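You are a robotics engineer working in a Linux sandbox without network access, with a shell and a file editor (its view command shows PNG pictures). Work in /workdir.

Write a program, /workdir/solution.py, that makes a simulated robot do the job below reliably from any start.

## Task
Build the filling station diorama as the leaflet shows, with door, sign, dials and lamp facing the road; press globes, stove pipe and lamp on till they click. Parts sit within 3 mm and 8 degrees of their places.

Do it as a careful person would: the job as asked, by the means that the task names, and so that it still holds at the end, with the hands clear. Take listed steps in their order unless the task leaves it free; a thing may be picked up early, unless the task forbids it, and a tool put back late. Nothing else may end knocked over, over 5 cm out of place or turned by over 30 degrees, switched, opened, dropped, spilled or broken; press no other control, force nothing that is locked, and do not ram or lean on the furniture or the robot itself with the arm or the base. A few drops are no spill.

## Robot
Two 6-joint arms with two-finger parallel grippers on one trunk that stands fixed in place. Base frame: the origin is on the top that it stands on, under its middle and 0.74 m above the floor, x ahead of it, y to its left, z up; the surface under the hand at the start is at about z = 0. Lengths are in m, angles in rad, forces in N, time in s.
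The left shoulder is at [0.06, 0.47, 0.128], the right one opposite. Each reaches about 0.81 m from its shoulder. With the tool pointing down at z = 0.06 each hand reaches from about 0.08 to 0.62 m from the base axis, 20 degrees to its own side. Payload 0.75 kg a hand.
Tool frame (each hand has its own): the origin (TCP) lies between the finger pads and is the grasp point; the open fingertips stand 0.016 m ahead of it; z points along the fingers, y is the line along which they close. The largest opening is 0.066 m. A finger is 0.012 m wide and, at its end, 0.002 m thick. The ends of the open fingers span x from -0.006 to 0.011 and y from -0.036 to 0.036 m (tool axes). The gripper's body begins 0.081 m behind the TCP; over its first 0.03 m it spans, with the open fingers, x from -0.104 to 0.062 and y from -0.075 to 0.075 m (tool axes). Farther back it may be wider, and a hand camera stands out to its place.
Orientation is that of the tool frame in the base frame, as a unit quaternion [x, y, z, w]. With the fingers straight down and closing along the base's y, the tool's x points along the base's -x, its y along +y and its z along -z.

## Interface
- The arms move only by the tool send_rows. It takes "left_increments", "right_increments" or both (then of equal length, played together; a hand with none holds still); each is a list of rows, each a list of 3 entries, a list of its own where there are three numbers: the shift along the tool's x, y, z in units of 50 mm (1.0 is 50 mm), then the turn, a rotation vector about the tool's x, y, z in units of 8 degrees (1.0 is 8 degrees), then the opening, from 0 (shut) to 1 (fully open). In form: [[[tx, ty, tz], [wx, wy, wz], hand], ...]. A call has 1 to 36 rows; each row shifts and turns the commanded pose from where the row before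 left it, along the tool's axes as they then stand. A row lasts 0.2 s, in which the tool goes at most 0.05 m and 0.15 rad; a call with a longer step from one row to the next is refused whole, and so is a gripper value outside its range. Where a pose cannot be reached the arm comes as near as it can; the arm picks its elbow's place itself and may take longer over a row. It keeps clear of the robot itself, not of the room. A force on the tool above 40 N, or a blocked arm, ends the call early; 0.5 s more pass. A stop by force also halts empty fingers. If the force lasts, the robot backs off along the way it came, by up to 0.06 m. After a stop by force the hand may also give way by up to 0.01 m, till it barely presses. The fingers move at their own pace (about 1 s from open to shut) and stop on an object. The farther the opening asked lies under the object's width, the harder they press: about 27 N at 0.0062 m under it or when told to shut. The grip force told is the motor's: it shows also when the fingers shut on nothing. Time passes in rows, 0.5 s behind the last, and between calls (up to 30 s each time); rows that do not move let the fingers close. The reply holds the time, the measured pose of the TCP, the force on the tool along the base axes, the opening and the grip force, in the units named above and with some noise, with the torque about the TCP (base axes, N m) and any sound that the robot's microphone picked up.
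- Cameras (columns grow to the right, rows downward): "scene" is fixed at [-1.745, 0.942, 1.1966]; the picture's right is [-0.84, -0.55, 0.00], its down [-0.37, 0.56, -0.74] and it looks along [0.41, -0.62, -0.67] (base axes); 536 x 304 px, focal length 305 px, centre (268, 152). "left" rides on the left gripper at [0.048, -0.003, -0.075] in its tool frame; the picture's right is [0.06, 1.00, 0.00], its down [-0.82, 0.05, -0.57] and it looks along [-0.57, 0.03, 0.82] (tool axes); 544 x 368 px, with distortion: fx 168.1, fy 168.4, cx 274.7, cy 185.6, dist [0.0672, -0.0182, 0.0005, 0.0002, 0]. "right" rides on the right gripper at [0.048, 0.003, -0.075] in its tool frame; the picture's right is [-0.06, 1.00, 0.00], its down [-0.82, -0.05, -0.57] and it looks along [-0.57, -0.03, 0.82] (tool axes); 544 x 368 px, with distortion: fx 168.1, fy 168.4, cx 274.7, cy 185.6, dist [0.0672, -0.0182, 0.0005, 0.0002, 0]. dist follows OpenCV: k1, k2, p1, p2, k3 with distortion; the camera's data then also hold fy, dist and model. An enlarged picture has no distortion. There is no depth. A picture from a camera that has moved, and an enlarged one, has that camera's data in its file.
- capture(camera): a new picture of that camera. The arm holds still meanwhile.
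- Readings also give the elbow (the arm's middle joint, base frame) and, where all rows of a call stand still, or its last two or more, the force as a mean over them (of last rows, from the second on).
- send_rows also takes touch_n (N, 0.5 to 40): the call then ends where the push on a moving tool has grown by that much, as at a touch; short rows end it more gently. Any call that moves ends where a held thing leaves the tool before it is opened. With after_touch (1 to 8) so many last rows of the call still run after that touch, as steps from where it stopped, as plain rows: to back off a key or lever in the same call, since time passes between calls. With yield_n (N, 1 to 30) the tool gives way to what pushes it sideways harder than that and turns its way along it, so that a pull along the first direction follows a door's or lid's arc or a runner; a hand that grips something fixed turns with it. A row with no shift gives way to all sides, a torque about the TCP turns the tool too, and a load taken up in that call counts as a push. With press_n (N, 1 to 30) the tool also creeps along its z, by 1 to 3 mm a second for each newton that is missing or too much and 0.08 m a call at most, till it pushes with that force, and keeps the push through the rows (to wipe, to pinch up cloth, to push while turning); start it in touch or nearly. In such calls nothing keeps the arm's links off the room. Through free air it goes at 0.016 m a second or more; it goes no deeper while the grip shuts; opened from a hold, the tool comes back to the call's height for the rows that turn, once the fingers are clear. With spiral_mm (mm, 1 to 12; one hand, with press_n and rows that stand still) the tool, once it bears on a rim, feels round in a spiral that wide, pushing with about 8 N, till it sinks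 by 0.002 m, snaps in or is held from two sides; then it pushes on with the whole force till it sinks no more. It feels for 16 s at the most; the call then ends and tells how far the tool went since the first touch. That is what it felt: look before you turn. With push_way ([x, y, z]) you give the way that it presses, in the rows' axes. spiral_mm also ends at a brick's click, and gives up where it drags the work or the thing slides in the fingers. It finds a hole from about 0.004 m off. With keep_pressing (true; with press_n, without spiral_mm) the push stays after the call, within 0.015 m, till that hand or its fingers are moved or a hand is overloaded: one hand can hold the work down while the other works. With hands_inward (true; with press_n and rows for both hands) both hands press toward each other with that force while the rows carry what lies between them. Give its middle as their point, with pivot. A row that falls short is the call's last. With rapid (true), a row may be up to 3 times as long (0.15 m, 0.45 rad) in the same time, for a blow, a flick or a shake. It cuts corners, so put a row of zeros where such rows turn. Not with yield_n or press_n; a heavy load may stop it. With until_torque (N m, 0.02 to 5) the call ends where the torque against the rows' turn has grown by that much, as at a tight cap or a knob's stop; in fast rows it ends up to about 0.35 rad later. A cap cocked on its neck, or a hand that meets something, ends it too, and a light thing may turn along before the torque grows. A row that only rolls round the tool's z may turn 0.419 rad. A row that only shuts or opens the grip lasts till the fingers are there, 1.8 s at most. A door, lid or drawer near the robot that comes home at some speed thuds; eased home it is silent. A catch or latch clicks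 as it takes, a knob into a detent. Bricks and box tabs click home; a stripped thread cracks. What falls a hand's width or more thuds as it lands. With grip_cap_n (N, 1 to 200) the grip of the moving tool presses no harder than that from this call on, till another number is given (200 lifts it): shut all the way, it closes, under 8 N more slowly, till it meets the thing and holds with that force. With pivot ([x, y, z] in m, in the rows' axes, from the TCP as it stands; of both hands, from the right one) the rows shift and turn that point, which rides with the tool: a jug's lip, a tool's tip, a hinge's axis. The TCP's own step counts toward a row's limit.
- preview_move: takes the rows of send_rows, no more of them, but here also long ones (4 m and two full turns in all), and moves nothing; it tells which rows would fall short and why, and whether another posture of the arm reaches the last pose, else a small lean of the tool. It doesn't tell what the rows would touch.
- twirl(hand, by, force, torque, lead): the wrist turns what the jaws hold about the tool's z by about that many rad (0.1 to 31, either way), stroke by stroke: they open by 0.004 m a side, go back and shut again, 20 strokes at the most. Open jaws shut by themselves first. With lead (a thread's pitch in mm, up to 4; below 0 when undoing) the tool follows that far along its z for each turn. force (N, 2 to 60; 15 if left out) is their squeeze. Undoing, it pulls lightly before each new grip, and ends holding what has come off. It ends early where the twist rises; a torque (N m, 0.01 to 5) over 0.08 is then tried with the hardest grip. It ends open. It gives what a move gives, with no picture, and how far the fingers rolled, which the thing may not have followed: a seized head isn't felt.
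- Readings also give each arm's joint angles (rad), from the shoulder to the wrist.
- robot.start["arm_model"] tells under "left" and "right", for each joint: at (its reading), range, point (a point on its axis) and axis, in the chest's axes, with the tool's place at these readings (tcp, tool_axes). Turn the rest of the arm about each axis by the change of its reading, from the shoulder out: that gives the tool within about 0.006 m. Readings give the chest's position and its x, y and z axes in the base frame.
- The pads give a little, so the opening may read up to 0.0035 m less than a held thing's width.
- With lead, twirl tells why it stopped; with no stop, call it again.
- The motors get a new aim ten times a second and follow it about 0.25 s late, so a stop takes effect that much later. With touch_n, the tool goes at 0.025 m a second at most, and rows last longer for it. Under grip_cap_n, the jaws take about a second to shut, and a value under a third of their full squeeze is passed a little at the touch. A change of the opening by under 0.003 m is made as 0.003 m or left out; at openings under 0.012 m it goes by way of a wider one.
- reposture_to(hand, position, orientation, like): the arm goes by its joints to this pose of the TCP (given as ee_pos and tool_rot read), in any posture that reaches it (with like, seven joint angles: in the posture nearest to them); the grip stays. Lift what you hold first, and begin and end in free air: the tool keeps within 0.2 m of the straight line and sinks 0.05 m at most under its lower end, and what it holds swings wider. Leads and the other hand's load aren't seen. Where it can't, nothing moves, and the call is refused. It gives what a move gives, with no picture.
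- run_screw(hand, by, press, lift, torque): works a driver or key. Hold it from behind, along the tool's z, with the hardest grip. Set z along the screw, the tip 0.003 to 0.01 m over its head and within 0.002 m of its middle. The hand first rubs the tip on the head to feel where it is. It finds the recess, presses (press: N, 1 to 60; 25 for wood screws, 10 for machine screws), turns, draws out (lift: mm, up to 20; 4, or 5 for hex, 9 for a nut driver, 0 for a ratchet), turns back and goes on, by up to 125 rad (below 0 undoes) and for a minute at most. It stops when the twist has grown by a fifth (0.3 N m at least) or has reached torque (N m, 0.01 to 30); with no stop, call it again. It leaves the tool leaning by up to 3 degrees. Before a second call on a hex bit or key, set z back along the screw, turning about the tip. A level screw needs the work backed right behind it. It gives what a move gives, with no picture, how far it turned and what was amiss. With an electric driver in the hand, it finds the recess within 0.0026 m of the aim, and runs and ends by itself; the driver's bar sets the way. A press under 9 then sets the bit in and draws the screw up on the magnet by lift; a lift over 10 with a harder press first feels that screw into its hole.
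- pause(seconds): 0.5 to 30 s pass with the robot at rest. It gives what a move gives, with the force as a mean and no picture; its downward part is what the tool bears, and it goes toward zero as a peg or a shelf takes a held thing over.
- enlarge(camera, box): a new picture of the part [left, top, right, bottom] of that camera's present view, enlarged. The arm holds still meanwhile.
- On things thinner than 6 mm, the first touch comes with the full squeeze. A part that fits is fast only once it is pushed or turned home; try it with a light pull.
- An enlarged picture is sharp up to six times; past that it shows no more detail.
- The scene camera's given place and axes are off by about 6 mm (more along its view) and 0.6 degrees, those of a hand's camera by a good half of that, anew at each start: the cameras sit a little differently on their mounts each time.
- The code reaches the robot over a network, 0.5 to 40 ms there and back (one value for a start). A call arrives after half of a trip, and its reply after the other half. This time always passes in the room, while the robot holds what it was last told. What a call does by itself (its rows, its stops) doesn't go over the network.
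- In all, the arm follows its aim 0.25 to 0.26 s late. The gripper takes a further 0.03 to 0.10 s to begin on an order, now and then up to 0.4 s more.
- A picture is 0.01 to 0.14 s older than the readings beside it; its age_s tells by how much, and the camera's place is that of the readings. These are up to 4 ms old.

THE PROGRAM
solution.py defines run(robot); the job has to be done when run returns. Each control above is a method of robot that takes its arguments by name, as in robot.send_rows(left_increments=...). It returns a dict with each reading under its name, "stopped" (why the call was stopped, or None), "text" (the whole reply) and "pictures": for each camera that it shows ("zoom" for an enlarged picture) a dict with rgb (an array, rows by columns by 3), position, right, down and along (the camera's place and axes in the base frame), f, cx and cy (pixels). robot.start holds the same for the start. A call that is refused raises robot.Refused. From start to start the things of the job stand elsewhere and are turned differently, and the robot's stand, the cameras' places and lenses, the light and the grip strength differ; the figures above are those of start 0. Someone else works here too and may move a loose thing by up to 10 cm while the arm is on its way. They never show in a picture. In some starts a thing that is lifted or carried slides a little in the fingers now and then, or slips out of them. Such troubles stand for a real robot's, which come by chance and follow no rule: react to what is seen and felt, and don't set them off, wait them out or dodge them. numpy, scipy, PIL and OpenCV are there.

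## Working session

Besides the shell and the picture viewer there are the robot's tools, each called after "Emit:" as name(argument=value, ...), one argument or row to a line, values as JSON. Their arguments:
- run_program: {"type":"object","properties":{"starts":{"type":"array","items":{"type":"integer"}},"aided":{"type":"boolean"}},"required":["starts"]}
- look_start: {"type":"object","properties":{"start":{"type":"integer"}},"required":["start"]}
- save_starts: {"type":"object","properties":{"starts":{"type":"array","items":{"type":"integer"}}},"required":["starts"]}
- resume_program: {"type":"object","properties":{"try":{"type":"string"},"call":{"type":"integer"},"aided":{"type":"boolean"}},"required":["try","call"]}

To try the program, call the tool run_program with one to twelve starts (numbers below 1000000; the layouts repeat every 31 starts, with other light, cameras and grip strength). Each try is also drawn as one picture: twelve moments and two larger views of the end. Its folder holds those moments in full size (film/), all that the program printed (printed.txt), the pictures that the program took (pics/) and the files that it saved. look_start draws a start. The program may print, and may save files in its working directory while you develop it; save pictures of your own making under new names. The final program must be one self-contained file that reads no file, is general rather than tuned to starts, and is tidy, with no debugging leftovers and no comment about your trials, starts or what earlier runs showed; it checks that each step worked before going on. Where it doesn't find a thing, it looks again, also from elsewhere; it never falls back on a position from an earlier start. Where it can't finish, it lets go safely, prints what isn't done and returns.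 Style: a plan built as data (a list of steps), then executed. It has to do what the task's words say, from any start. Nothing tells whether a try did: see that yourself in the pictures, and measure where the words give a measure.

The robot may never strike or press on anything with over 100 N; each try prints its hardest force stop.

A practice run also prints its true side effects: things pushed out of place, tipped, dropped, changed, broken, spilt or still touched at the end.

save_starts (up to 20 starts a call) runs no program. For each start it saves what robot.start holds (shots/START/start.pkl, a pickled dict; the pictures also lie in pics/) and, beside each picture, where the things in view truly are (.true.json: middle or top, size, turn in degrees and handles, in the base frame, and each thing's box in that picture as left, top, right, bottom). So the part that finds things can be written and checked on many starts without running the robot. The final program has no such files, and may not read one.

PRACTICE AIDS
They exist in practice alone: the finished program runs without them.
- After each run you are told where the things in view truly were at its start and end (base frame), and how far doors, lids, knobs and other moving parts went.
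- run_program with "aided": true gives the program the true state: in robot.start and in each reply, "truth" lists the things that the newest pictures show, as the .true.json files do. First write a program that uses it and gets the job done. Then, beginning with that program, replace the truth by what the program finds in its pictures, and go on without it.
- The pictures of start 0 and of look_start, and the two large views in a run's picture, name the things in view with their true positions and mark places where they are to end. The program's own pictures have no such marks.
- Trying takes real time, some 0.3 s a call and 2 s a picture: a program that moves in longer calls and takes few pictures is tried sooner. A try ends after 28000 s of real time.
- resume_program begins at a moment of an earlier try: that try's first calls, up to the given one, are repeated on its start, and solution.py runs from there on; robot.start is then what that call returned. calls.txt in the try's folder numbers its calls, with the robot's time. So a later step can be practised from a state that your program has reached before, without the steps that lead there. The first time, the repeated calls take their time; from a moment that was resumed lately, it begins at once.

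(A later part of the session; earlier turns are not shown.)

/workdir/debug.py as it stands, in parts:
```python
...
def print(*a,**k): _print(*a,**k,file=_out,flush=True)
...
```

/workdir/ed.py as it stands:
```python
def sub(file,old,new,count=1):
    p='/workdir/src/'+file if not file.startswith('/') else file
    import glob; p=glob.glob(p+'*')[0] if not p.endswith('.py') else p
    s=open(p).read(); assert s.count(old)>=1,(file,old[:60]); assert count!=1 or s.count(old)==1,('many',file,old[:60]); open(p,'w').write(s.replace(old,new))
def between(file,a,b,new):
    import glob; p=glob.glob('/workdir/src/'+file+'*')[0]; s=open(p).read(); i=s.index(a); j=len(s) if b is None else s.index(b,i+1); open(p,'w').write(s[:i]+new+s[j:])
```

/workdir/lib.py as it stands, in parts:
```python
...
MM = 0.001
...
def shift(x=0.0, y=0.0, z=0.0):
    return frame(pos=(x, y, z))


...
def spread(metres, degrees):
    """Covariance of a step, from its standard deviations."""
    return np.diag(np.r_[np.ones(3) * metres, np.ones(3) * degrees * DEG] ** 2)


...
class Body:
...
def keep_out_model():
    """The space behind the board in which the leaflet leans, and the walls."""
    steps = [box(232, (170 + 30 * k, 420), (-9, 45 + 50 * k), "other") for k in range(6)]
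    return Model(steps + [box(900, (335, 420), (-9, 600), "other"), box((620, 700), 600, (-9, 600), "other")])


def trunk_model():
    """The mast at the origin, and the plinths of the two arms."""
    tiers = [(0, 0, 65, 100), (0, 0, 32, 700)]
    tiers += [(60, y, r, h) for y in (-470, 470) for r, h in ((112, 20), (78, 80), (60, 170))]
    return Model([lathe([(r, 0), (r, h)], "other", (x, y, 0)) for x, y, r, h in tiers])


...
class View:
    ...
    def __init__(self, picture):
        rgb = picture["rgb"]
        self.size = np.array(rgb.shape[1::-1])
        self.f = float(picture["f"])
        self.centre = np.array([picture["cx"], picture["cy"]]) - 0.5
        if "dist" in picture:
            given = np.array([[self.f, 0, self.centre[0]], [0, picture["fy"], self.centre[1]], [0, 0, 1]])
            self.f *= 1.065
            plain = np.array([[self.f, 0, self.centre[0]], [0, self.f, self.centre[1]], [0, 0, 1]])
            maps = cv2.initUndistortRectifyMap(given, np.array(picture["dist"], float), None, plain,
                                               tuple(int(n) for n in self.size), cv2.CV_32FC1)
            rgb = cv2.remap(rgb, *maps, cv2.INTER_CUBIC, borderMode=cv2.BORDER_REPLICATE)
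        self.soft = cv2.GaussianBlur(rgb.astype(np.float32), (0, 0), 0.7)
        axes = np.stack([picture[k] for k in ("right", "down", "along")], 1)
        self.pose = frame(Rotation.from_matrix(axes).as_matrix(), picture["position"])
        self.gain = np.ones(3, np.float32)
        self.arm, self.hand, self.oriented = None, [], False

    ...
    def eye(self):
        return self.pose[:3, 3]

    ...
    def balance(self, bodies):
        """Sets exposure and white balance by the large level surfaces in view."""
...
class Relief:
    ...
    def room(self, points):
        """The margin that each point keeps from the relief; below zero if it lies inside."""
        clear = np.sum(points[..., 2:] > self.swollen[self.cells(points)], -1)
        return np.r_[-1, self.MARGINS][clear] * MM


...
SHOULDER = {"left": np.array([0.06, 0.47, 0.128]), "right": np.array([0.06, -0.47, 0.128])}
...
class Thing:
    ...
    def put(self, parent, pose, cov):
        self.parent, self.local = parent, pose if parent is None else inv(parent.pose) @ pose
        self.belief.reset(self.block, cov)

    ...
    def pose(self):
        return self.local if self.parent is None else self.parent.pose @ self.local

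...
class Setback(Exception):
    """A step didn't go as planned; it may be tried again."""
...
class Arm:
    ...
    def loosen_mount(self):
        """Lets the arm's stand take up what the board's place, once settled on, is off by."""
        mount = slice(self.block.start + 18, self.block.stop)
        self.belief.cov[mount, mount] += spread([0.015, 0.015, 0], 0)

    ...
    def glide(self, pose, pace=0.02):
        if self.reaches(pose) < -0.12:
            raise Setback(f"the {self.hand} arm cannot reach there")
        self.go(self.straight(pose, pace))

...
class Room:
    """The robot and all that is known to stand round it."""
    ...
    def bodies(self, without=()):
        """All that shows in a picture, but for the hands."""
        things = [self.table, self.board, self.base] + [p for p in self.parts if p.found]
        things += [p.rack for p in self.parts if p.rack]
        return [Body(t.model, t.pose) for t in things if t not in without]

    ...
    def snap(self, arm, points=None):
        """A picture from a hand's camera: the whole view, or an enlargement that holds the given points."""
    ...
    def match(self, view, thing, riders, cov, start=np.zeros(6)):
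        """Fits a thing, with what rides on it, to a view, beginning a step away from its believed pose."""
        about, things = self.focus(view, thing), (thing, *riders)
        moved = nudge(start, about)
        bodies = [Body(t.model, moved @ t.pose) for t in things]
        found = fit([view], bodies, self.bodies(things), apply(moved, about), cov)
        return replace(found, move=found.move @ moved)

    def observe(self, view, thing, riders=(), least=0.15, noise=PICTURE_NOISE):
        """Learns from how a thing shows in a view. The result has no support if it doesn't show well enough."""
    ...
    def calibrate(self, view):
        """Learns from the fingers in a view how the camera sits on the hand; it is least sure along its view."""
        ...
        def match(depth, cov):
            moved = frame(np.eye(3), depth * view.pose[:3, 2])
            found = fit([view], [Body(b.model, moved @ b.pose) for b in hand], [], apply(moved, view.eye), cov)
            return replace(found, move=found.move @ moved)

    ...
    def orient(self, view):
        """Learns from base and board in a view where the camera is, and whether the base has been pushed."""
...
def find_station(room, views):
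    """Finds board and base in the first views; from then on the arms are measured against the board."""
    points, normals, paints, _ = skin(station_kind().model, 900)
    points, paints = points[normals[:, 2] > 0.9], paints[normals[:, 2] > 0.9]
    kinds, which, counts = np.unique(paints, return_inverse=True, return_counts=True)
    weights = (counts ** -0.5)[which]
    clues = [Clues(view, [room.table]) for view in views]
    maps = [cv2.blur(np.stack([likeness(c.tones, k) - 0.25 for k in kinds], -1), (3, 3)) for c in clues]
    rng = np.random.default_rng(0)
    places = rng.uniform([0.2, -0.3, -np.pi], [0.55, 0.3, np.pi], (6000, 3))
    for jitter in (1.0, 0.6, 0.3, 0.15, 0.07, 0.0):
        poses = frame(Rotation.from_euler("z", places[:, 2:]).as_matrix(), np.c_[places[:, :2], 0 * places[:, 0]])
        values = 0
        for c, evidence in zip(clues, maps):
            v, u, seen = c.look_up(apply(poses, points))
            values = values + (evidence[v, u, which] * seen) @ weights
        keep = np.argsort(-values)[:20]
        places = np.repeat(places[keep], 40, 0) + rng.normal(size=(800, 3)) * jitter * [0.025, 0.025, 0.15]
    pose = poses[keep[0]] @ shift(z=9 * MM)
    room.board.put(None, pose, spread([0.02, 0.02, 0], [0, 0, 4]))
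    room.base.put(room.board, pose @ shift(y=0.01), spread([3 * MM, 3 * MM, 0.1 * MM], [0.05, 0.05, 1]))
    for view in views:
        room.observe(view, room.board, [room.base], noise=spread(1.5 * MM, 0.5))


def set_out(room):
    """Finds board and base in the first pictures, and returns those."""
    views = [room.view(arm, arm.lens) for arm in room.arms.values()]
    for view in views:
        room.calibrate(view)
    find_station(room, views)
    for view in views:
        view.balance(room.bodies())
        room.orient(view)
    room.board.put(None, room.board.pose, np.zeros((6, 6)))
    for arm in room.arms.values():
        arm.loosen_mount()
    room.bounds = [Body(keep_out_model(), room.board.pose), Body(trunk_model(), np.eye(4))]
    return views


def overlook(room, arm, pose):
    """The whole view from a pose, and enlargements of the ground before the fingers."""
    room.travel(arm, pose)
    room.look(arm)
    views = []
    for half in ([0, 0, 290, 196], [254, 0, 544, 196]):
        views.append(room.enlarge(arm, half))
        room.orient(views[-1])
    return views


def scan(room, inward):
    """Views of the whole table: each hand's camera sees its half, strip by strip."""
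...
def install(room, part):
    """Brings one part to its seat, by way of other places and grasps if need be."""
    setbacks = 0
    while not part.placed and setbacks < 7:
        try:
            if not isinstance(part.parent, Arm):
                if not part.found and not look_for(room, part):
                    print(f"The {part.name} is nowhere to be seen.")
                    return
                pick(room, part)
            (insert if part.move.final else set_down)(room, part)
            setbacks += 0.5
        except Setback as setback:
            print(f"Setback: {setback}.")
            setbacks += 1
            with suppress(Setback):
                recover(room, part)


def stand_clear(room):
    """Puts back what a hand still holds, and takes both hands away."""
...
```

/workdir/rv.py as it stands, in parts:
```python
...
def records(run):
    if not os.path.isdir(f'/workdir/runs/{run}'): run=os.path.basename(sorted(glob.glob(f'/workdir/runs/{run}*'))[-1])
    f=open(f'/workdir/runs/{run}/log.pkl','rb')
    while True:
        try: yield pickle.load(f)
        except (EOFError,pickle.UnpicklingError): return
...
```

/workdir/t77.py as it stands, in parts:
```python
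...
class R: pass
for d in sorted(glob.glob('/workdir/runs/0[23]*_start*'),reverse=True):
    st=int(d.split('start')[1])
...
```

```bash
cd /workdir && cat src/00_head.py src/05_paints.py src/10_geom.py src/40_kin.py | sed 's/§//g'
```

```text
"""Builds the filling station diorama with two arms and their hand cameras.

Every part is modelled as a few convex solids. The models are fitted to the edges in the hand
cameras' pictures: to find the parts, to measure how the arms truly stand, and to line a held part
up with its place. Grasps and regrasps are searched for with the arms' kinematics and a model of
the gripper. The job itself is the list PLAN at the end of the file.
"""
from contextlib import suppress
from dataclasses import dataclass, replace
from functools import cached_property, lru_cache
from itertools import product
from typing import NamedTuple

import cv2
import numpy as np
from scipy.linalg import block_diag
from scipy.spatial.transform import Rotation

MM = 0.001
DEG = np.pi / 180
X, Y, Z = np.eye(3)
HANDS = ("left", "right")


# ---------------------------------------------------------------- paints

# Colour under good light; how much darker and brighter it may look (log units); how much of its
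# saturation gloss may take away; how far its hue may stray; how much an edge of it is to be trusted.
PALETTE = {
    "table": ((210, 209, 202), 0.9, 0.25, 0.5, 0.045, 1.0),
    "mat": ((100, 130, 165), 0.7, 0.22, 0.15, 0.045, 1.0),
    "paving": ((195, 194, 185), 0.6, 0.22, 0.5, 0.045, 1.0),
    "road": ((97, 98, 102), 0.55, 0.25, 0.5, 0.045, 1.0),
    "floor": ((155, 119, 83), 0.7, 0.22, 0.2, 0.05, 1.0),
    "grass": ((121, 142, 77), 0.6, 0.28, 0.2, 0.07, 0.3),
    "hedge": ((88, 106, 62), 1.1, 0.25, 0.3, 0.06, 1.0),
    "walnut": ((110, 68, 47), 1.2, 0.35, 0.7, 0.06, 1.0),
    "wood": ((165, 135, 92), 1.1, 0.25, 0.45, 0.05, 1.0),
    "oak": ((230, 190, 118), 0.9, 0.2, 0.35, 0.045, 1.0),
    "cream": ((205, 197, 168), 1.2, 0.22, 0.5, 0.05, 1.0),
    "white": ((225, 225, 217), 1.25, 0.2, 0.5, 0.06, 1.0),
    "grey": ((158, 159, 156), 1.0, 0.3, 0.5, 0.055, 1.0),
    "brick": ((150, 84, 62), 0.9, 0.3, 0.35, 0.055, 1.0),
    "green": ((55, 120, 84), 1.15, 0.3, 0.4, 0.1, 1.0),
    "glass": ((101, 130, 158), 1.1, 0.25, 0.3, 0.06, 1.0),
    "red": ((225, 58, 54), 1.2, 0.6, 0.68, 0.06, 1.0),
    "yellow": ((235, 190, 48), 1.1, 0.35, 0.5, 0.09, 1.0),
    "blue": ((46, 88, 205), 1.4, 0.3, 0.45, 0.06, 1.0),
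    "black": ((52, 53, 55), 1.0, 0.45, 0.5, 0.07, 1.0),
    "hand": ((47, 47, 47), 1.0, 0.55, 0.5, 0.08, 1.0),
    "other": ((128, 128, 128), 3.0, 3.0, 0.0, 3.0, 0.0),
}
CHROMA = np.float32([[1, 0, -1], [-1, 2, -1]]).T / np.sqrt([2, 6], dtype=np.float32)


def tone(rgb):
    """A colour as its brightness (log units) and two chromaticities."""
    mean = rgb.mean(-1, keepdims=True)
    return np.concatenate([np.log(mean + 12), rgb @ CHROMA / (mean + 3)], -1)


PAINTS = list(PALETTE)
PAINT_RGB = np.array([p[0] for p in PALETTE.values()], np.float32)
PAINT_TONE = tone(PAINT_RGB)
PAINT_HUE = np.arctan2(PAINT_TONE[:, 2], PAINT_TONE[:, 1])
PAINT_RANGE = np.float32(np.c_[[p[1:5] for p in PALETTE.values()], np.cos(PAINT_HUE), np.sin(PAINT_HUE),
                               np.hypot(PAINT_TONE[:, 1], PAINT_TONE[:, 2])])
PAINT_TRUST = np.array([p[5] for p in PALETTE.values()] + [0.8])
GROUND_PAINTS = [PAINTS.index(name) for name in ("table", "mat", "paving", "road")]


def likeness(tones, paint):
    """How well colours (as tones) suit the paints, from 0 to 1; paint -1 suits everything fairly."""
    level, a, b = np.moveaxis(tones - PAINT_TONE[paint], -1, 0)
    dark, bright, gloss, stray, cos, sin, saturation = np.moveaxis(PAINT_RANGE[paint], -1, 0)
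    along, across = a * cos + b * sin, b * cos - a * sin
    grain = stray ** 2 + 9 * np.exp(-2 * tones[..., 0])
    faded = np.maximum(np.maximum(along, -gloss * saturation - along), 0)
    dimmed = np.maximum(np.maximum(level - bright, -dark - level), 0)
    misfit = across ** 2 / grain + faded ** 2 / (grain + (0.12 * saturation) ** 2) + (dimmed / 0.22) ** 2
    return np.where(paint < 0, 0.6, np.exp(-0.5 * misfit))


# ---------------------------------------------------------------- poses (4 x 4 matrices)

def frame(rot=np.eye(3), pos=(0, 0, 0)):
    out = np.zeros(np.broadcast_shapes(rot.shape[:-2], np.shape(pos)[:-1]) + (4, 4))
    out[..., :3, :3], out[..., :3, 3], out[..., 3, 3] = rot, pos, 1
    return out


def shift(x=0.0, y=0.0, z=0.0):
    return frame(pos=(x, y, z))


def spin(vector):
    return cv2.Rodrigues(np.array(vector, float))[0]


def turn(axis, angle):
    return frame(spin(np.asarray(axis) * angle))


def rotvec(rot):
    return Rotation.from_matrix(rot[..., :3, :3]).as_rotvec()


def inv(pose):
    back = pose[..., :3, :3].swapaxes(-1, -2)
    return frame(back, -(back @ pose[..., :3, 3:])[..., 0])


def apply(pose, points):
    """One point or a list of them, moved by one pose or by each of a stack."""
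    offset = pose[..., :3, 3] if np.ndim(points) == 1 else pose[..., None, :3, 3]
    return np.asarray(points) @ pose[..., :3, :3].swapaxes(-1, -2) + offset


def unit(v):
    return v / (np.linalg.norm(v, axis=-1, keepdims=True) + 1e-15)


def norm(v):
    return float(np.linalg.norm(v))


def nudge(step, about):
    """The motion that shifts the point `about` by step[:3] and turns by step[3:] around it."""
    rot = spin(step[3:])
    return frame(rot, about + step[:3] - rot @ about)


def gap(new, old, about):
    """The step for which nudge(step, about) @ old is new."""
    move = new @ inv(old)
    return np.r_[apply(move, about) - about, rotvec(move)]


def carry(offset):
    """Turns a small step about one point into the same step about a point `offset` from it."""
    out = np.eye(6)
    out[:3, 3:] = np.cross(np.eye(3), offset).T
    return out


def spread(metres, degrees):
    """Covariance of a step, from its standard deviations."""
    return np.diag(np.r_[np.ones(3) * metres, np.ones(3) * degrees * DEG] ** 2)


# ---------------------------------------------------------------- convex solids and bodies

class Solid:
    """A convex solid spanned by a stack of rings (in mm), its edges rounded by `fillet`."""

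    def __init__(self, rings, paint, fillet=0.0, crease=35.0, decal=False):
        v = np.asarray(rings, float) * MM
        nxt = np.roll(v, -1, axis=1)
        self.paint, self.fillet, self.decal = PAINTS.index(paint), fillet * MM, decal
        self.points = v.reshape(-1, 3)
        self.middle = self.points.mean(0)
        self.radius = np.linalg.norm(self.points - self.middle, axis=1).max() + 2 * self.fillet
        sides = unit(np.cross(nxt[1:] - v[:-1], v[1:] - nxt[:-1]))
        caps = unit(np.cross(v - v.mean(1, keepdims=True), nxt - v).sum(1))[[0, -1]] * [[-1], [1]]
        if caps[1] @ (v[-1].mean(0) - v[0].mean(0)) < 0:
            sides, caps = -sides, -caps
        bands = np.concatenate([np.broadcast_to(caps[0], v[:1].shape), sides,
                                np.broadcast_to(caps[1], v[:1].shape)])
        edges = [np.stack([v, nxt, bands[:-1], bands[1:]], 2).reshape(-1, 4, 3),
                 np.stack([v[:-1], v[1:], np.roll(sides, 1, axis=1), sides], 2).reshape(-1, 4, 3)]
        self.edges = np.concatenate(edges)
        self.sharp = np.sum(self.edges[:, 2] * self.edges[:, 3], 1) < np.cos(crease * DEG)
        self.normals = np.concatenate([sides.reshape(-1, 3), caps])
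        if fillet:
            bevels = unit(self.edges[self.sharp, 2] + self.edges[self.sharp, 3])
            self.normals = np.concatenate([self.normals, bevels])
        self.offsets = (self.normals @ self.points.T).max(1) + self.fillet
        if decal:
            self.edges = np.stack([v[1], nxt[1], bands[-1], bands[-1]], 1)
            self.sharp = np.ones(len(self.edges), bool)

    def depth(self, points):
        """How far points lie outside the solid (a lower bound; negative inside)."""
        return (points @ self.normals.T - self.offsets).max(-1)


class Model:
    def __init__(self, solids):
        self.solids = solids
        self.firm = [s for s in solids if not s.decal]
        self.edges = np.concatenate([s.edges for s in solids])
        self.sharp = np.concatenate([s.sharp for s in solids])
        self.fillet = np.concatenate([np.full(len(s.edges), s.fillet) for s in solids])
        self.flat = np.concatenate([np.full(len(s.edges), s.decal) for s in solids])
        self.middles = np.array([s.middle for s in solids])
        self.radii = np.array([s.radius for s in solids])
        self.points = np.concatenate([s.points for s in self.firm])
        self.pad = np.concatenate([np.full(len(s.points), s.fillet) for s in self.firm])
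        self.low = (self.points - self.pad[:, None]).min(0)
        self.high = (self.points + self.pad[:, None]).max(0)
        self.middle = (self.low + self.high) / 2
        self.radius = np.linalg.norm(self.points - self.middle, axis=1).max() + self.pad.max()


@dataclass(eq=False)
class Body:
    model: Model
    pose: np.ndarray

    @property
    def middle(self):
        return apply(self.pose, self.model.middle)


def cast(bodies, eye, rays):
    """For unit rays from one point: distance, paint, normal and body number of what each hits."""
    count = len(rays)
    dist, paint = np.full(count, 9.0), np.full(count, -1)
    normal, owner = np.zeros((count, 3)), np.full(count, -1)
    for number, body in enumerate(bodies):
        rot, model = body.pose[:3, :3], body.model
        start, ways = (eye - body.pose[:3, 3]) @ rot, rays @ rot
        towards = model.middle - start
        if towards @ towards > model.radius ** 2 and \
                (ways @ towards).max(initial=0) ** 2 < towards @ towards - model.radius ** 2:
            continue
        towards = model.middles - start
        beyond = np.sum(towards ** 2, 1) - model.radii ** 2
        near = towards @ ways.T > np.where(beyond > 0, np.sqrt(np.abs(beyond)), -np.inf)[:, None]
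        for k in np.flatnonzero(near.any(1)):
            solid, which = model.solids[k], np.flatnonzero(near[k])
            slope = ways[which] @ solid.normals.T + 1e-14
            reach = (solid.offsets - solid.normals @ start) / slope
            entry = np.where(slope < 0, reach, -np.inf)
            face = entry.argmax(1)
            first = entry[np.arange(len(which)), face]
            hit = (first > 0) & (first < np.where(slope > 0, reach, np.inf).min(1)) & (first < dist[which])
            which = which[hit]
            dist[which], paint[which], owner[which] = first[hit], solid.paint, number
            normal[which] = solid.normals[face[hit]] @ rot.T
    return dist, paint, normal, owner


def clearance(bodies, points, horizon=0.03):
    """For each point the distance to the nearest body, capped at `horizon`."""
    out = np.full(len(points), horizon)
    centre = points.mean(0)
    extent = np.sqrt(np.sum((points - centre) ** 2, 1).max())
    for body in bodies:
        if norm(body.middle - centre) > extent + body.model.radius + horizon:
            continue
        local = (points - body.pose[:3, 3]) @ body.pose[:3, :3]
        close = np.flatnonzero(np.all((local > body.model.low - horizon) & (local < body.model.high + horizon), 1))
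        if len(close):
            for solid in body.model.firm:
                out[close] = np.minimum(out[close], solid.depth(local[close]))
    return out


def box(x, y, z, paint, fillet=0.0):
    """A box between the given bounds (mm); a single number stands for plus and minus that."""
    (x0, x1), (y0, y1), (z0, z1) = (np.sort(np.ones(2) * b if np.ndim(b) else [-b, b]) + [fillet, -fillet]
                                    for b in (x, y, z))
    ring = [(x0, y0), (x1, y0), (x1, y1), (x0, y1)]
    return Solid([[(*p, h) for p in ring] for h in (z0, z1)], paint, fillet)


def lathe(profile, paint, at=(0, 0, 0), sides=24, rot=np.eye(3), crease=35.0):
    """A solid of revolution from (radius, height) pairs; with four sides a square prism."""
    angle = (np.arange(sides) + 0.5) * 2 * np.pi / sides
    scale = np.sqrt(2) if sides == 4 else 1.0
    rings = [np.c_[scale * r * np.cos(angle), scale * r * np.sin(angle), np.full(sides, h)] for r, h in profile]
    return Solid(np.array(rings) @ rot.T + at, paint, crease=crease)


def rod(a, b, radius, paint):
    way = np.subtract(b, a)
    rot = Rotation.align_vectors([way], [Z])[0].as_matrix()
    return lathe([(radius, 0), (radius, norm(way))], paint, a, 12, rot, 100)


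def decal(face, level, outline, paint, layer=1):
    """A painted patch on a face ("+z", "-y" ...) at that level; outline: two spans, or a polygon."""
    if len(outline) == 2:
        (a0, a1), (b0, b1) = (b if np.ndim(b) else (-b, b) for b in outline)
        outline = [(a0, b0), (a1, b0), (a1, b1), (a0, b1)]
    axis, lift = "xyz".index(face[1]), (0.01 if face[0] == "+" else -0.01) * layer
    return Solid([np.insert(np.array(outline, float), axis, h, axis=1) for h in (level, level + lift)],
                 paint, decal=True)


def disc(a, b, radius):
    angle = np.arange(24) * np.pi / 12
    return np.c_[a + radius * np.cos(angle), b + radius * np.sin(angle)]


# ---------------------------------------------------------------- the arms' build
# Six angles: waist, shoulder, elbow, forearm roll, wrist pitch, wrist roll.

SHOULDER = {"left": np.array([0.06, 0.47, 0.128]), "right": np.array([0.06, -0.47, 0.128])}
JOINT_AXES = np.array([Z, Y, Y, Z, Y, Z])
LINKS = np.array([[0, 0, 0], [0.05955, 0, 0.3], [0, 0, 0.3], [0, 0, 0], [0, 0, 0], [0, 0, 0.2]])
LOWEST = np.array([-2.6, -0.6, 0.45, -2.9, 0.3, -2.95])
HIGHEST = np.array([2.6, 1.17, 2.62, 2.9, 2.12, 2.95])
STIFFNESS = np.array([70, 255, 250, 55, 105, 11])
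WIDEST, FINGER_TIP, FINGER_MIDDLE, FINGER_LEAN = 0.066, 0.016, 0.0039, 0.11
FINGER_BASE = ((-28, 28), (6, 34), (-76, -45))
HOUSING_BOXES = [((-30, 32), (-78, 78), (-108, -76)), ((25, 62), (-19, 19), (-90, -68)),
                 ((-104, -28), (-24, 24), (-135, -92)), ((-30, 30), (-30, 30), (-230, -135))]
FINGER, HOUSING = finger_model(), Model([box(*bounds, "other") for bounds in HOUSING_BOXES])
HALO = Model([box(*np.add(bounds, (-25, 25)), "other")
              for bounds in HOUSING_BOXES + [((-25, 25), (-35, 35), (-76, 0))]])
RIM = np.array([(x, side * y, z) for side in (-1, 1) for x, y, z in (
    (4, 38, 22), (-22, 66, -45), (22, 66, -45), (-30, 72, -76), (30, 72, -76), (62, 15, -68), (-96, 20, -92))]) * MM
MIRROR = np.diag([1.0, -1, 1, 1])


def forward(hand, q):
    """The tool's pose for one set of angles or a stack of them, and its step for a turn of each joint."""
    rot, pos, points, axes = np.eye(3), SHOULDER[hand] + 0 * q[..., :3], [], []
    for k, (axis, link) in enumerate(zip(JOINT_AXES, LINKS)):
        rot = rot @ Rotation.from_rotvec(q[..., k, None] * axis).as_matrix()
        points.append(pos)
        axes.append(rot @ axis)
        pos = pos + rot @ link
    jac = np.stack([np.concatenate([np.cross(a, pos - p), a], -1) for a, p in zip(axes, points)], -1)
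    return frame(rot, pos), jac


def joints(hand, poses):
    """Joint angles for one pose or a stack of them; out of reach, the elbow angle is too small."""
    rot = poses[..., :3, :3]
    x, y, z = np.moveaxis(poses[..., :3, 3] - LINKS[5, 2] * rot[..., 2] - SHOULDER[hand], -1, 0)
    waist, out = np.arctan2(y, x), np.hypot(x, y)
    upper, lower, crook = norm(LINKS[1]), LINKS[2, 2], np.arctan2(LINKS[1, 0], LINKS[1, 2])
    bend = np.arccos(np.clip((out ** 2 + z ** 2 - upper ** 2 - lower ** 2) / (2 * upper * lower), -1, 1))
    shoulder = np.arctan2(out, z) - np.arctan2(lower * np.sin(bend), upper + lower * np.cos(bend)) - crook
    cw, sw, cp, sp = np.cos(waist), np.sin(waist), np.cos(shoulder + bend + crook), np.sin(shoulder + bend + crook)
    forearm = np.stack([np.stack([cw * cp, sw * cp, -sp], -1), np.stack([-sw, cw, 0 * sp], -1),
                        np.stack([cw * sp, sw * sp, cp], -1)], -2)
    m = forearm @ rot
    return np.stack([waist, shoulder, bend + crook, np.arctan2(m[..., 1, 2], m[..., 0, 2]),
                     np.arccos(np.clip(m[..., 2, 2], -1, 1)), np.arctan2(m[..., 2, 1], -m[..., 2, 0])], -1)


def dead_band(q):
    """The middle and half the width of the range in which a command may lead a joint that stands still."""
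    lever = forward(HANDS[0], q)[1][..., 2, :]
    upper = LINKS[1, 2] * np.sin(q[..., 1]) + LINKS[1, 0] * np.cos(q[..., 1])
    fore = LINKS[2, 2] * np.sin(q[..., 1] + q[..., 2])
    hand = -lever[..., 1] - upper - fore
    sag, half = 0.04 * lever, np.array([1.9, 3.7, 6.5, 2.6, 2.7, 1.8]) / 1000 + 0 * q
    sag[..., 1], sag[..., 2] = -0.0535 * (upper + 0.6 * fore + 0.15 * hand), -0.042 * (0.6 * fore + 0.3 * hand)
    half[..., 1] += 0.53 * np.abs(sag[..., 1])
    return sag, half


def least_angles(q):
    """The lower ends of the joints' ranges. Turned aside, the upper arm may lean back less: a wall may be near."""
    return LOWEST + np.clip(0.38 * (np.abs(q[..., :1]) - 0.7), 0, 0.21) * np.eye(6)[1]


def forearm(hand, q):
    """Points along the forearm, from the elbow to the wrist."""
    waist, lift, bend = (q[..., k, None] for k in range(3))
    length = np.linspace(0, LINKS[2, 2], 9)
    out = LINKS[1, 2] * np.sin(lift) + LINKS[1, 0] * np.cos(lift) + length * np.sin(lift + bend)
    up = LINKS[1, 2] * np.cos(lift) - LINKS[1, 0] * np.sin(lift) + length * np.cos(lift + bend)
    return SHOULDER[hand] + np.stack([out * np.cos(waist), out * np.sin(waist), up], -1)


def off_mast(hand, q):
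    """The room that the forearm has beside the mast."""
    return np.linalg.norm(forearm(hand, q)[..., :2], axis=-1).min(-1) - 0.07


def off_plinth(hand, q):
    """The room that the gripper has by its arm's plinth; the robot keeps clear as if the fingers were wide open."""
    points = apply(forward(hand, q)[0], RIM) - SHOULDER[hand] * [1, 1, 0]
    return np.maximum(np.linalg.norm(points[..., :2], axis=-1) - 0.112, points[..., 2] - 0.112).min(-1)


def slack(hand, q):
    """How far the joints are from the ends of their comfortable range; below zero outside it."""
    by_range = np.minimum(q - least_angles(q), HIGHEST - q).min(-1)
    return np.min([by_range, 6 * off_mast(hand, q) - 0.1, 15 * off_plinth(hand, q)], 0)


def fingers(tool, opening):
    return [Body(FINGER, tool @ side @ shift(y=opening / 2)) for side in (np.eye(4), MIRROR)]


def gripper(tool, opening):
    return fingers(tool, opening) + [Body(HOUSING, tool)]


def shell(x, y, z, spacing=21):
    """Points on the faces of a box (mm)."""
    spans = [np.linspace(a, b, int(np.ceil((b - a) / spacing)) + 1) for a, b in (x, y, z)]
    return np.array([p for p in product(*spans) if p[0] in x or p[1] in y or p[2] in z]) * MM


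def finger_span(back):
    """Where a finger begins and ends along the tool's x, at a distance behind its tip."""
    return -1.6 * MM - 0.39 * back, 9.4 * MM + 0.19 * back


def shut_hull():
    """Points on the shut gripper: where each lies, the room it needs, and how it moves as the fingers open."""
    rows = [(*point, 7 * MM, 0) for bounds in HOUSING_BOXES for point in shell(*bounds)]
    rows += [(x, side * y, z, 4 * MM, side / 2) for x, y, z in shell(*FINGER_BASE, 16) for side in (-1, 1)]
    for back, side in product(np.array([0, 3, 6, 10, 14, 19, 25, 32, 40, 50, 60]) * MM, (-1, 1)):
        inner, outer = FINGER_LEAN * back, min(2 * MM + 0.47 * back, 9 * MM + 0.3 * back)
        rows += [(x, side * y, FINGER_TIP - back, 0.08 * max(back - 10 * MM, 0), side / 2)
                 for x in np.linspace(*finger_span(back), 4) for y in (inner, outer)]
    rows = np.array(rows)
    return rows[:, :3], rows[:, 3], rows[:, 4:] * Y


HULL, HULL_NEEDS, HULL_OPENS = shut_hull()


def hull(opening):
    """Points on the gripper, for one opening or for each of a list."""
    return HULL + np.asarray(opening)[..., None, None] * HULL_OPENS
```

```bash
cd /workdir && cat src/35_detect.py | sed 's/§//g'
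```

```text
# ---------------------------------------------------------------- the lie of the land

class Relief:
    """The height of the given bodies over each square millimetre of the table."""
    CORNER, SHAPE = np.array([-0.15, -0.8]), (1600, 900)
    MARGINS = np.array([0, 1, 2, 3, 5, 7, 9, 12, 16])

    def __init__(self, bodies):
        self.height = np.zeros(self.SHAPE, np.float32)
        tops = [(apply(b.pose, s.points), s.fillet) for b in bodies for s in b.model.firm]
        for points, fillet in sorted(tops, key=lambda top: top[0][:, 2].max() + top[1]):
            corners = (points[:, None, :2] + fillet * np.array([[1, 0], [0, 1], [-1, 0], [0, -1]])).reshape(-1, 2)
            hull = cv2.convexHull(np.int32((corners - self.CORNER) / MM * 16))
            cv2.fillConvexPoly(self.height, hull, float(points[:, 2].max() + fillet), shift=4)

    def cells(self, points):
        x, y = (np.clip(((points[..., k] - self.CORNER[k]) / MM + 0.5).astype(int), 0, self.SHAPE[1 - k] - 1)
                for k in (0, 1))
        return y, x

    def under(self, points):
        return self.height[self.cells(points)]

    @cached_property
    def swollen(self):
        """The relief grown sideways by each of the margins, and upward by half as much."""
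        grown, layers = self.height, []
        for margin in range(self.MARGINS[-1] + 1):
            if margin in self.MARGINS:
                layers.append(grown + np.float32(margin * MM / 2))
            grown = cv2.dilate(grown, cv2.getStructuringElement((cv2.MORPH_CROSS, cv2.MORPH_RECT)[margin % 2], (3, 3)))
        return np.stack(layers, -1)

    def room(self, points):
        """The margin that each point keeps from the relief; below zero if it lies inside."""
        clear = np.sum(points[..., 2:] > self.swollen[self.cells(points)], -1)
        return np.r_[-1, self.MARGINS][clear] * MM


@lru_cache(None)
def skin(model, count=200):
    """Points spread evenly over a model's surface, with their normals and paints, and its area."""
    rng = np.random.default_rng(0)
    body, hits, shadow = Body(model, np.eye(4)), [], []
    for way in unit(np.array([w for w in product((-1.0, 0.0, 1.0), repeat=3) if any(w)])):
        across = np.linalg.svd(way[None])[2][1:]
        eye = model.middle + 2.0 * way
        rays = unit(rng.uniform(-1, 1, (1500, 2)) @ across * model.radius - 2.0 * way)
        dist, paint, normal, owner = cast([body], eye, rays)
        hits.append(np.c_[eye + dist[:, None] * rays, normal, paint][owner == 0])
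        shadow.append(np.mean(owner == 0) * 4 * model.radius ** 2)
    hits = rng.permutation(np.concatenate(hits))[:12 * count]
    chosen, far = [0], np.full(len(hits), np.inf)
    while len(chosen) < count:
        far = np.minimum(far, np.sum((hits[:, :3] - hits[chosen[-1], :3]) ** 2, 1))
        chosen.append(int(far.argmax()))
    hits = hits[chosen]
    return hits[:, :3], hits[:, 3:6], hits[:, 6].astype(int), 4 * np.mean(shadow)


def settle(model, pose, ground):
    """The pose in which a part comes to rest on the ground, tipping from the given one."""
    points = np.concatenate([model.points, skin(model)[0]])
    pad = np.r_[model.pad, np.zeros(len(points) - len(model.pad))]
    centre = skin(model)[0].mean(0)
    for span in (4, 4, 4, 4, 1.5, 0.5):
        tilts = np.array([(a, b, 0) for a, b in product(np.linspace(-span, span, 5) * DEG, repeat=2)])
        rots = Rotation.from_rotvec(tilts).as_matrix() @ pose[:3, :3]
        middle = apply(pose, centre)
        world = (points - centre) @ rots.transpose(0, 2, 1) + middle
        lift = (ground.under(world) + pad - world[..., 2]).max(1)
        best = np.argmin(lift + 0.3 * MM * np.linalg.norm(tilts, axis=1))
        pose = frame(rots[best], middle + lift[best] * Z - rots[best] @ centre)
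    return pose


# ---------------------------------------------------------------- finding loose parts

class Clues:
    """What a view says for and against something standing in front of the known bodies."""
    STEP = 2

    def __init__(self, view, known):
        self.view = view
        u, v = np.meshgrid(*(np.arange(0, n, self.STEP, dtype=float) for n in view.size))
        self.pixels = np.stack([u, v], -1)
        coarse = self.pixels[::2, ::2]
        dist, paint, _, _ = cast(known + view.hand, view.eye, view.rays(coarse.reshape(-1, 2) + 1))
        dist, paint = (np.kron(x.reshape(coarse.shape[:2]), np.ones((2, 2), int))[:len(u), :u.shape[1]]
                       for x in (dist, paint))
        self.dist = cv2.erode(dist, np.ones((3, 3)))
        self.plain = cv2.morphologyEx(np.float32(paint), cv2.MORPH_GRADIENT, np.ones((3, 3))) == 0
        self.tones = tone(view.colours(self.pixels))
        fits = [likeness(self.tones, np.roll(paint, by, axis)) for by, axis in product((-1, 1), (0, 1))]
        self.usual = np.maximum(np.max(fits, 0), np.where(self.plain, 0.25, 0.5))
        self.maps = {}

    def look_up(self, points):
        pixels, _ = self.view.project(points)
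        u, v = (np.clip((pixels[..., k] / self.STEP + 0.5).astype(int), 0, self.dist.shape[1 - k] - 1) for k in (0, 1))
        open_to_view = np.linalg.norm(points - self.view.eye, axis=-1) < self.dist[v, u] + 8 * MM
        return v, u, self.view.inside(pixels) & open_to_view

    def worth(self, points):
        """How much the view counts for things at these points, by how large they show."""
        return np.minimum(self.view.f * MM / np.linalg.norm(points - self.view.eye, axis=-1), 1.2) ** 2

    def evidence(self, model):
        """For each of a model's paints, how much better than the known bodies it explains each pixel."""
        if model not in self.maps:
            self.maps[model] = np.stack([likeness(self.tones, k) - self.usual for k in np.unique(skin(model)[2])], -1)
        return self.maps[model]

    def colour(self, model, poses, count=200):
        """For each pose the share of the part's picture that is better explained by it, less the rest."""
        points, normals, paints, _ = skin(model)
        points, normals, which = points[:count], normals[:count], np.unique(paints, return_inverse=True)[1][:count]
        world = apply(poses, points)
        facing = np.maximum(np.sum((normals @ poses[:, :3, :3].swapaxes(1, 2)) * unit(self.view.eye - world), -1), 0)
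        v, u, seen = self.look_up(world)
        return 4 * np.mean(facing * seen * self.evidence(model)[v, u, which], 1)

    @cached_property
    def slope(self):
        light = cv2.GaussianBlur(tone(self.view.soft)[..., 0], (0, 0), 0.8)
        return np.stack(np.gradient(light)[::-1], -1)

    @cached_property
    def busy(self):
        """How much edge there is round each pixel that the known bodies don't account for."""
        steep = np.sum(self.slope[::self.STEP, ::self.STEP] ** 2, -1)
        return cv2.GaussianBlur(self.plain * steep / (steep + 0.015 ** 2), (0, 0), self.view.f / 70)

    def ring(self, centres, radius):
        """How clearly the outline of a ball shows at each of the centres."""
        sight = unit(centres - self.view.eye)
        first = unit(np.cross(sight, self.view.pose[:3, 0]))
        angle = np.arange(16)[:, None] * np.pi / 8
        second = np.cross(sight, first)
        points = centres[:, None] + radius * (np.cos(angle) * first[:, None] + np.sin(angle) * second[:, None])
        pixels, _ = self.view.project(points)
        outward = unit(pixels - pixels.mean(1, keepdims=True))
        u, v = (np.clip((pixels[..., k] + 0.5).astype(int), 0, self.view.size[k] - 1) for k in (0, 1))
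        radial = np.sum(self.slope[v, u] * outward, -1) ** 2
        total = np.sum(self.slope[v, u] ** 2, -1)
        value = (1.6 * radial - 0.8 * total) / (total + 0.012 ** 2) - 0.1
        return np.mean(value * self.look_up(points)[2], 1)


def by_colour(model, poses, clues, count=200):
    middles = apply(poses, model.middle)
    values = np.zeros(len(poses))
    for c in clues:
        shows = c.view.inside(c.view.project(middles)[0], -15)
        values[shows] += c.worth(middles[shows]) * c.colour(model, poses[shows], count)
    return values


def lowest(kind):
    """How far a part's middle lies above the ground in each way that it may rest."""
    return -np.array([((kind.model.points - kind.model.middle) @ r[2] - kind.model.pad).min() for r in kind.rests])


def resting(kind, rests, places, ground):
    """Poses of a part lying in the numbered ways with its middle over places (x, y, turn)."""
    rots = Rotation.from_euler("z", places[:, 2:]).as_matrix() @ kind.rests[rests]
    spots = (skin(kind.model)[0][:12] - kind.model.middle) @ rots[:, :2].swapaxes(1, 2) + places[:, None, :2]
    heights = ground.under(spots).mean(1) + lowest(kind)[rests]
    return frame(rots, np.c_[places[:, :2], heights] - rots @ kind.model.middle)


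def peaks(values, places, apart, count):
    """The numbers of the best few places that lie apart from one another."""
    values, chosen = values.copy(), []
    while len(chosen) < count and values.max(initial=-np.inf) > -np.inf:
        chosen.append(int(values.argmax()))
        values[np.linalg.norm(places - places[chosen[-1]], axis=1) < apart] = -np.inf
    return chosen


def attitudes(kind, poses):
    """Numbers that are alike for poses in which a part looks alike."""
    across = poses[:, :3, 0]
    by_turns = [0 * across, across, np.c_[across ** 2, 1.4 * across * np.roll(across, 1, axis=1)]]
    return np.c_[poses[:, :3, 2], by_turns[kind.turns]]


def lattice(area, step):
    x, y = np.meshgrid(*(np.arange(low, high, step) for low, high in zip(*area)))
    return np.c_[x.ravel(), y.ravel()]


def guess_balls(kind, clues, area, ground, vacant, count):
    """Likely poses of a globe: where a ball's outline shows, with its neck any way round."""
    def centres(places):
        return np.c_[places, ground.under(places) + BALL_RADIUS]

    coarse = centres(lattice(area, 4.5 * MM))
    coarse = coarse[np.all([vacant(coarse + 5 * MM * way) for way in (X, Y, -X, -Y)], 0)]
    busy = 0
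    for c in clues:
        v, u, seen = c.look_up(coarse)
        busy = np.maximum(busy, c.busy[v, u] * seen * np.minimum(2 * c.worth(coarse), 1))
    places = (coarse[np.argsort(-busy)[:1500], None, :2] + lattice([[-1.5, -1.5], [2, 2]], 1.5) * MM).reshape(-1, 2)
    balls = centres(places)
    values = sum(c.worth(balls) * c.ring(balls, BALL_RADIUS) for c in clues)
    good = np.argsort(-values)[:600]
    values = values[good] + 0.5 * by_colour(kind.model, frame(pos=balls[good] - BALL_HEIGHT * Z), clues, 60)
    rots = [kind.rests[0], kind.rests[2]] + [spin(Z * a) @ kind.rests[1] for a in np.arange(10) * np.pi / 5]
    return [[frame(rot, balls[good[k]] - rot @ (BALL_HEIGHT * Z)) for rot in rots]
            for k in peaks(values, places[good], 15 * MM, count)]


def proposals(kind, clues, area, ground, rng, count=6000):
    """Ways and places to lie in that put some point of a part behind a pixel of its colour."""
    points, _, paints, _ = skin(kind.model)
    which = np.unique(paints, return_inverse=True)[1]
    pool = []
    for c in clues:
        evidence = cv2.erode(c.evidence(kind.model), np.ones((2, 2))).reshape(*c.dist.shape, -1)
        strength = evidence * np.bincount(which) / len(which)
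        v, u, paint = np.nonzero(strength > 0.02)
        rays = c.view.rays(c.pixels[v, u])
        spots = c.view.eye + rays * ((c.view.eye[2] - 0.025) / np.maximum(-rays[:, 2], 1e-3))[:, None]
        near = np.all((spots[:, :2] > area[0] - 0.06) & (spots[:, :2] < area[1] + 0.06), 1)
        near &= c.dist[v, u] > 0.8 * np.linalg.norm(spots - c.view.eye, axis=1)
        pool.append(np.c_[np.tile(c.view.eye, (len(u), 1)), rays, paint, strength[v, u, paint]][near])
    pool = np.concatenate(pool)
    if not len(pool):
        return np.zeros(0, int), np.zeros((0, 3))
    pool = pool[rng.choice(len(pool), count, p=pool[:, 7] / pool[:, 7].sum())]
    eyes, rays, paint = pool[:, :3], pool[:, 3:6], pool[:, 6].astype(int)
    first = np.searchsorted(np.sort(which), paint)
    anchors = points[np.argsort(which)[first + rng.integers(np.bincount(which)[paint])]] - kind.model.middle
    rests, turns = rng.integers(len(kind.rests), size=count), rng.uniform(-np.pi, np.pi, (count, 1))
    anchors = (Rotation.from_euler("z", turns).as_matrix() @ kind.rests[rests] @ anchors[..., None])[..., 0]
    floor = 0.0
    for _ in range(2):
        height = floor + lowest(kind)[rests] + anchors[:, 2]
        middles = eyes + rays * ((height - eyes[:, 2]) / rays[:, 2])[:, None] - anchors
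        floor = ground.under(middles)
    inside = np.all((middles[:, :2] > area[0]) & (middles[:, :2] < area[1]), 1)
    return rests[inside], np.c_[middles[:, :2], turns][inside]


def guess(kind, clues, known, area, ground, count):
    """Likely poses of a part by its colours, in groups that share a place."""
    taken = Relief(known)

    def vacant(points):
        return taken.under(points) < ground.under(points) + 2 * MM

    if kind.ball:
        return guess_balls(kind, clues, area, ground, vacant, count)
    rng, model, groups = np.random.default_rng(0), kind.model, []
    all_rests, all_places = proposals(kind, clues, area, ground, rng)
    all_rests, all_places = all_rests[vacant(all_places)], all_places[vacant(all_places)]
    if not len(all_rests):
        return groups
    all_values = by_colour(model, resting(kind, all_rests, all_places, ground), clues, 40)
    for k in peaks(all_values, all_places[:, :2], model.radius, count):
        near = np.linalg.norm(all_places[:, :2] - all_places[k, :2], axis=1) < model.radius
        rests, places, values = all_rests[near], all_places[near], all_values[near]
        poses = resting(kind, rests, places, ground)
        for jitter, points in ((1.2, 50), (0.8, 70), (0.45, 100), (0.25, 200)):
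            keep = peaks(values, attitudes(kind, poses), 0.6, 12)
            rests, places = np.repeat(rests[keep], 300 // len(keep)), np.repeat(places[keep], 300 // len(keep), 0)
            noise = rng.normal(size=places.shape) * jitter * [4 * MM, 4 * MM, 6 * MM / model.radius]
            noise[::300 // len(keep)] = 0
            places = places + noise
            poses = resting(kind, rests, places, ground)
            values = by_colour(model, poses, clues, points)
        keep = peaks(values, attitudes(kind, poses), 0.6, 6)
        groups.append([poses[j] for j in keep if values[j] >= values[keep[0]] - 0.35 * abs(values[keep[0]])])
    return groups


@dataclass
class Find:
    pose: np.ndarray
    edges: float
    colour: float
    shape: float = 0.0

    @property
    def merit(self):
        return self.edges + min(0.5 * self.colour, self.edges)


def examine(kind, pose, clues, known, ground):
    """Fits a part that rests on the ground to one view, beginning at the given pose."""
    model = kind.model
    for shifts, turns in ((3 * MM, 8.0), (1.5 * MM, 3.0)):
        body = Body(model, settle(model, pose, ground))
        doubt = spread([shifts, shifts, 0.8 * MM], [2, 2, turns])
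        found = fit([clues.view], [body], known, body.middle, doubt, spacing=5.0)
        pose = found.move @ body.pose
        if found.support < 0.15:
            break
    points = apply(pose, skin(model)[0])
    shown = clues.worth(points[0]) * clues.look_up(points)[2].mean()
    colour = by_colour(model, pose[None], [clues])[0] / max(shown, 0.3)
    return Find(pose, found.support * min(1.0, found.count / 25), colour, found.shape)


def best_clues(model, pose, clues, count):
    points = apply(pose, skin(model)[0])
    worth = np.array([c.worth(points[0]) * c.look_up(points)[2].mean() ** 2 for c in clues])
    return [clues[k] for k in np.argsort(-worth)[:count] if worth[k] > 0.3 * worth.max()]


def search(kind, clues, known, ground, area, count):
    """The best fit at each of the few most likely places in an area, best first."""
    finds = []
    for poses in guess(kind, clues, known, area, ground, count):
        near = best_clues(kind.model, poses[0], clues, 3)
        if near:
            firsts = sorted((examine(kind, pose, near[0], known, ground) for pose in poses), key=lambda f: -f.merit)
            rows = [[first] + [examine(kind, first.pose, c, known, ground) for c in near[1:]] for first in firsts[:3]]
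            finds.append(max((Find(row[0].pose, *np.mean([(f.edges, f.colour) for f in row], 0)) for row in rows),
                             key=lambda f: f.merit))
    free = [f for f in finds if np.mean(clearance(known, apply(f.pose, skin(kind.model)[0])) < -2.5 * MM) < 0.08]
    return sorted(free, key=lambda f: -f.merit)


# ---------------------------------------------------------------- telling look-alike sides apart

def by_mark(kind, pose, view):
    """How much the end of a part that a view shows, with its ring or without, speaks for that pose."""
    sight = apply(inv(pose), view.eye) - kind.model.middle
    if abs(unit(sight)[2]) < 0.5 or view.f * MM / norm(sight) < 2:
        return 0.0
    face, angle = pose @ shift(z=kind.model.high[2] * (sight[2] > 0)), np.arange(36) * np.pi / 18
    circle = np.c_[np.cos(angle), np.sin(angle), 0 * angle]
    centres = np.insert(lattice([[-1, -1], [1.1, 1.1]], 0.2) * MM, 2, 0, axis=1)

    def ridge(size):
        rings = (size + np.array([-0.5, 0, 0.5]) * MM)[:, None, None] * circle
        light = np.log(view.colours(view.project(apply(face, centres[:, None, None] + rings))[0]).sum(-1) + 20)
        bend = light[:, 0] - 2 * light[:, 1] + light[:, 2]
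        return np.abs(bend.reshape(len(centres), 12, 3).mean(2)).mean(1).max()

    contrast = ridge(kind.mark) / (ridge(1.5 * kind.mark) + 0.005)
    return -np.sign(sight[2]) * np.interp(contrast, [1.1, 1.4, 2.0], [-0.5, 0, 2.0])


def by_print(kind, pose, view, screens):
    """How much the face of a part that a view shows, printed or plain, speaks for that pose."""
    sight = apply(inv(pose), view.eye) - kind.model.middle
    x, z = np.meshgrid(*(np.arange(low, high, 0.5) * MM for low, high in kind.printed))
    points = apply(pose, np.c_[x.ravel(), np.full(x.size, np.sign(sight[1]) * kind.model.high[1]), z.ravel()])
    pixels, reach = view.project(points)[0], np.linalg.norm(points - view.eye, axis=1)
    free = view.inside(pixels) & (cast(screens + view.hand, view.eye, unit(points - view.eye))[0] > reach - 2 * MM)
    free = cv2.erode(np.uint8(free).reshape(x.shape), np.ones((13, 13))) > 0
    squareness = abs(unit(sight)[1])
    if free.mean() < 0.4 or squareness < 0.17:
        return 0.0
    tones = tone(view.colours(pixels)).reshape(*x.shape, 3)
    pattern = np.linalg.norm(cv2.GaussianBlur(tones, (0, 0), 1.5) - cv2.GaussianBlur(tones, (0, 0), 6), axis=2)
    weight = free.mean() * np.interp(view.f * MM / norm(sight) * np.sqrt(squareness), [0.45, 0.95], [0, 1])
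    return -np.sign(sight[1]) * weight * np.clip(np.log(np.median(pattern[free]) / 0.027 + 0.01), -1, 1.2)


def by_sides(kind, pose, view, screens):
    """How much a view speaks for a part's pose and against the reversed one."""
    return by_mark(kind, pose, view) if kind.mark else by_print(kind, pose, view, screens) if kind.printed else 0.0
```

```bash
cd /workdir && python - <<'E'
from ed import *
sub('60','''    """Finds board and base in the first views; from then on the arms are measured against the board."""''','''    """Looks for board and base anywhere on the table. Tells whether the base showed."""''')
between('60','''    for view in views:
        room.observe(view, room.board, [room.base], noise''','def overlook(','''    for view in views:
        room.observe(view, room.board, [room.base], noise=spread(1.5 * MM, 0.5))
    for view in views:
        view.balance(room.bodies())
        room.orient(view)
    return any(view.oriented for view in views)


def other_views(room, views):
    """The views at hand, then others from higher up and farther aside."""
    yield views
    for _ in range(2):
        for arm in room.arms.values():
            arm.glide(shift(0, np.sign(SHOULDER[arm.hand][1]) * 0.05, 0.02) @ arm.pose)
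        yield [room.snap(arm) for arm in room.arms.values()]
    raise Setback("the base is nowhere to be seen")


def set_out(room):
    """Finds board and base, and returns the views of them. From then on the arms are measured against the board."""
    firsts = [room.view(arm, arm.lens) for arm in room.arms.values()]
    for view in firsts:
        room.calibrate(view)
    views = next(views for views in other_views(room, firsts) if find_station(room, views))
    room.board.put(None, room.board.pose, np.zeros((6, 6)))
    for arm in room.arms.values():
        arm.loosen_mount()
    room.bounds = [Body(keep_out_model(), room.board.pose), Body(trunk_model(), np.eye(4))]
    return views


''')
between('90','''    except Setback as setback:''',None,'''    except Exception as trouble:
        print(f"Giving up: {trouble!r}.")
    stand_clear(room)
    missing = [part.name for part in room.parts if not part.placed]
    print(f"Not done: {', '.join(missing)}." if missing else "The filling station is built.")
''')
E
cat > t78.py <<'E'
"set_out on all logged starts: is the base seen at once, and how well"
from rv import *
seen=set(); rows=[]
class R: pass
for d in sorted(glob.glob('/workdir/runs/0[23]*_start*'),reverse=True):
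    st=int(d.split('start')[1])
    if st in seen or not os.path.exists(d+'/log.pkl'): continue
    start=next(records(os.path.basename(d)))[2]
    if start.get('time',1)>0.01: continue
    seen.add(st)
    r=R(); r.start=start; room=Room(r)
    try: V=set_out(room)
    except Exception as e: print(st,'FAILED',repr(e)); continue
    sup=[room.match(v,room.base,[],spread(1*MM,.2)).support for v in V]
    rows.append((st,*[v.oriented for v in V],*sup,*room.base.pose[:2,3],np.degrees(np.arctan2(room.base.pose[1,0],room.base.pose[0,0]))))
rows=np.array(rows,float); print(len(rows),'oriented',rows[:,1:3].sum(0),'best support, lowest',np.sort(rows[:,3:5].max(1))[:6],'yaw',rows[:,7].min(),rows[:,7].max())
print(rows[rows[:,1:3].min(1)==0].round(2))
E
time python t78.py
```

```text
83 oriented [82. 83.] best support, lowest [0.5032 0.5044 0.5225 0.526  0.531  0.5346] yaw -92.70643827432119 -84.04401245455955
[[ 36.     0.     1.     0.     0.57   0.3   -0.11 -84.04]]
real	2m40.366s
user	3m23.524s
sys	0m14.006s
```

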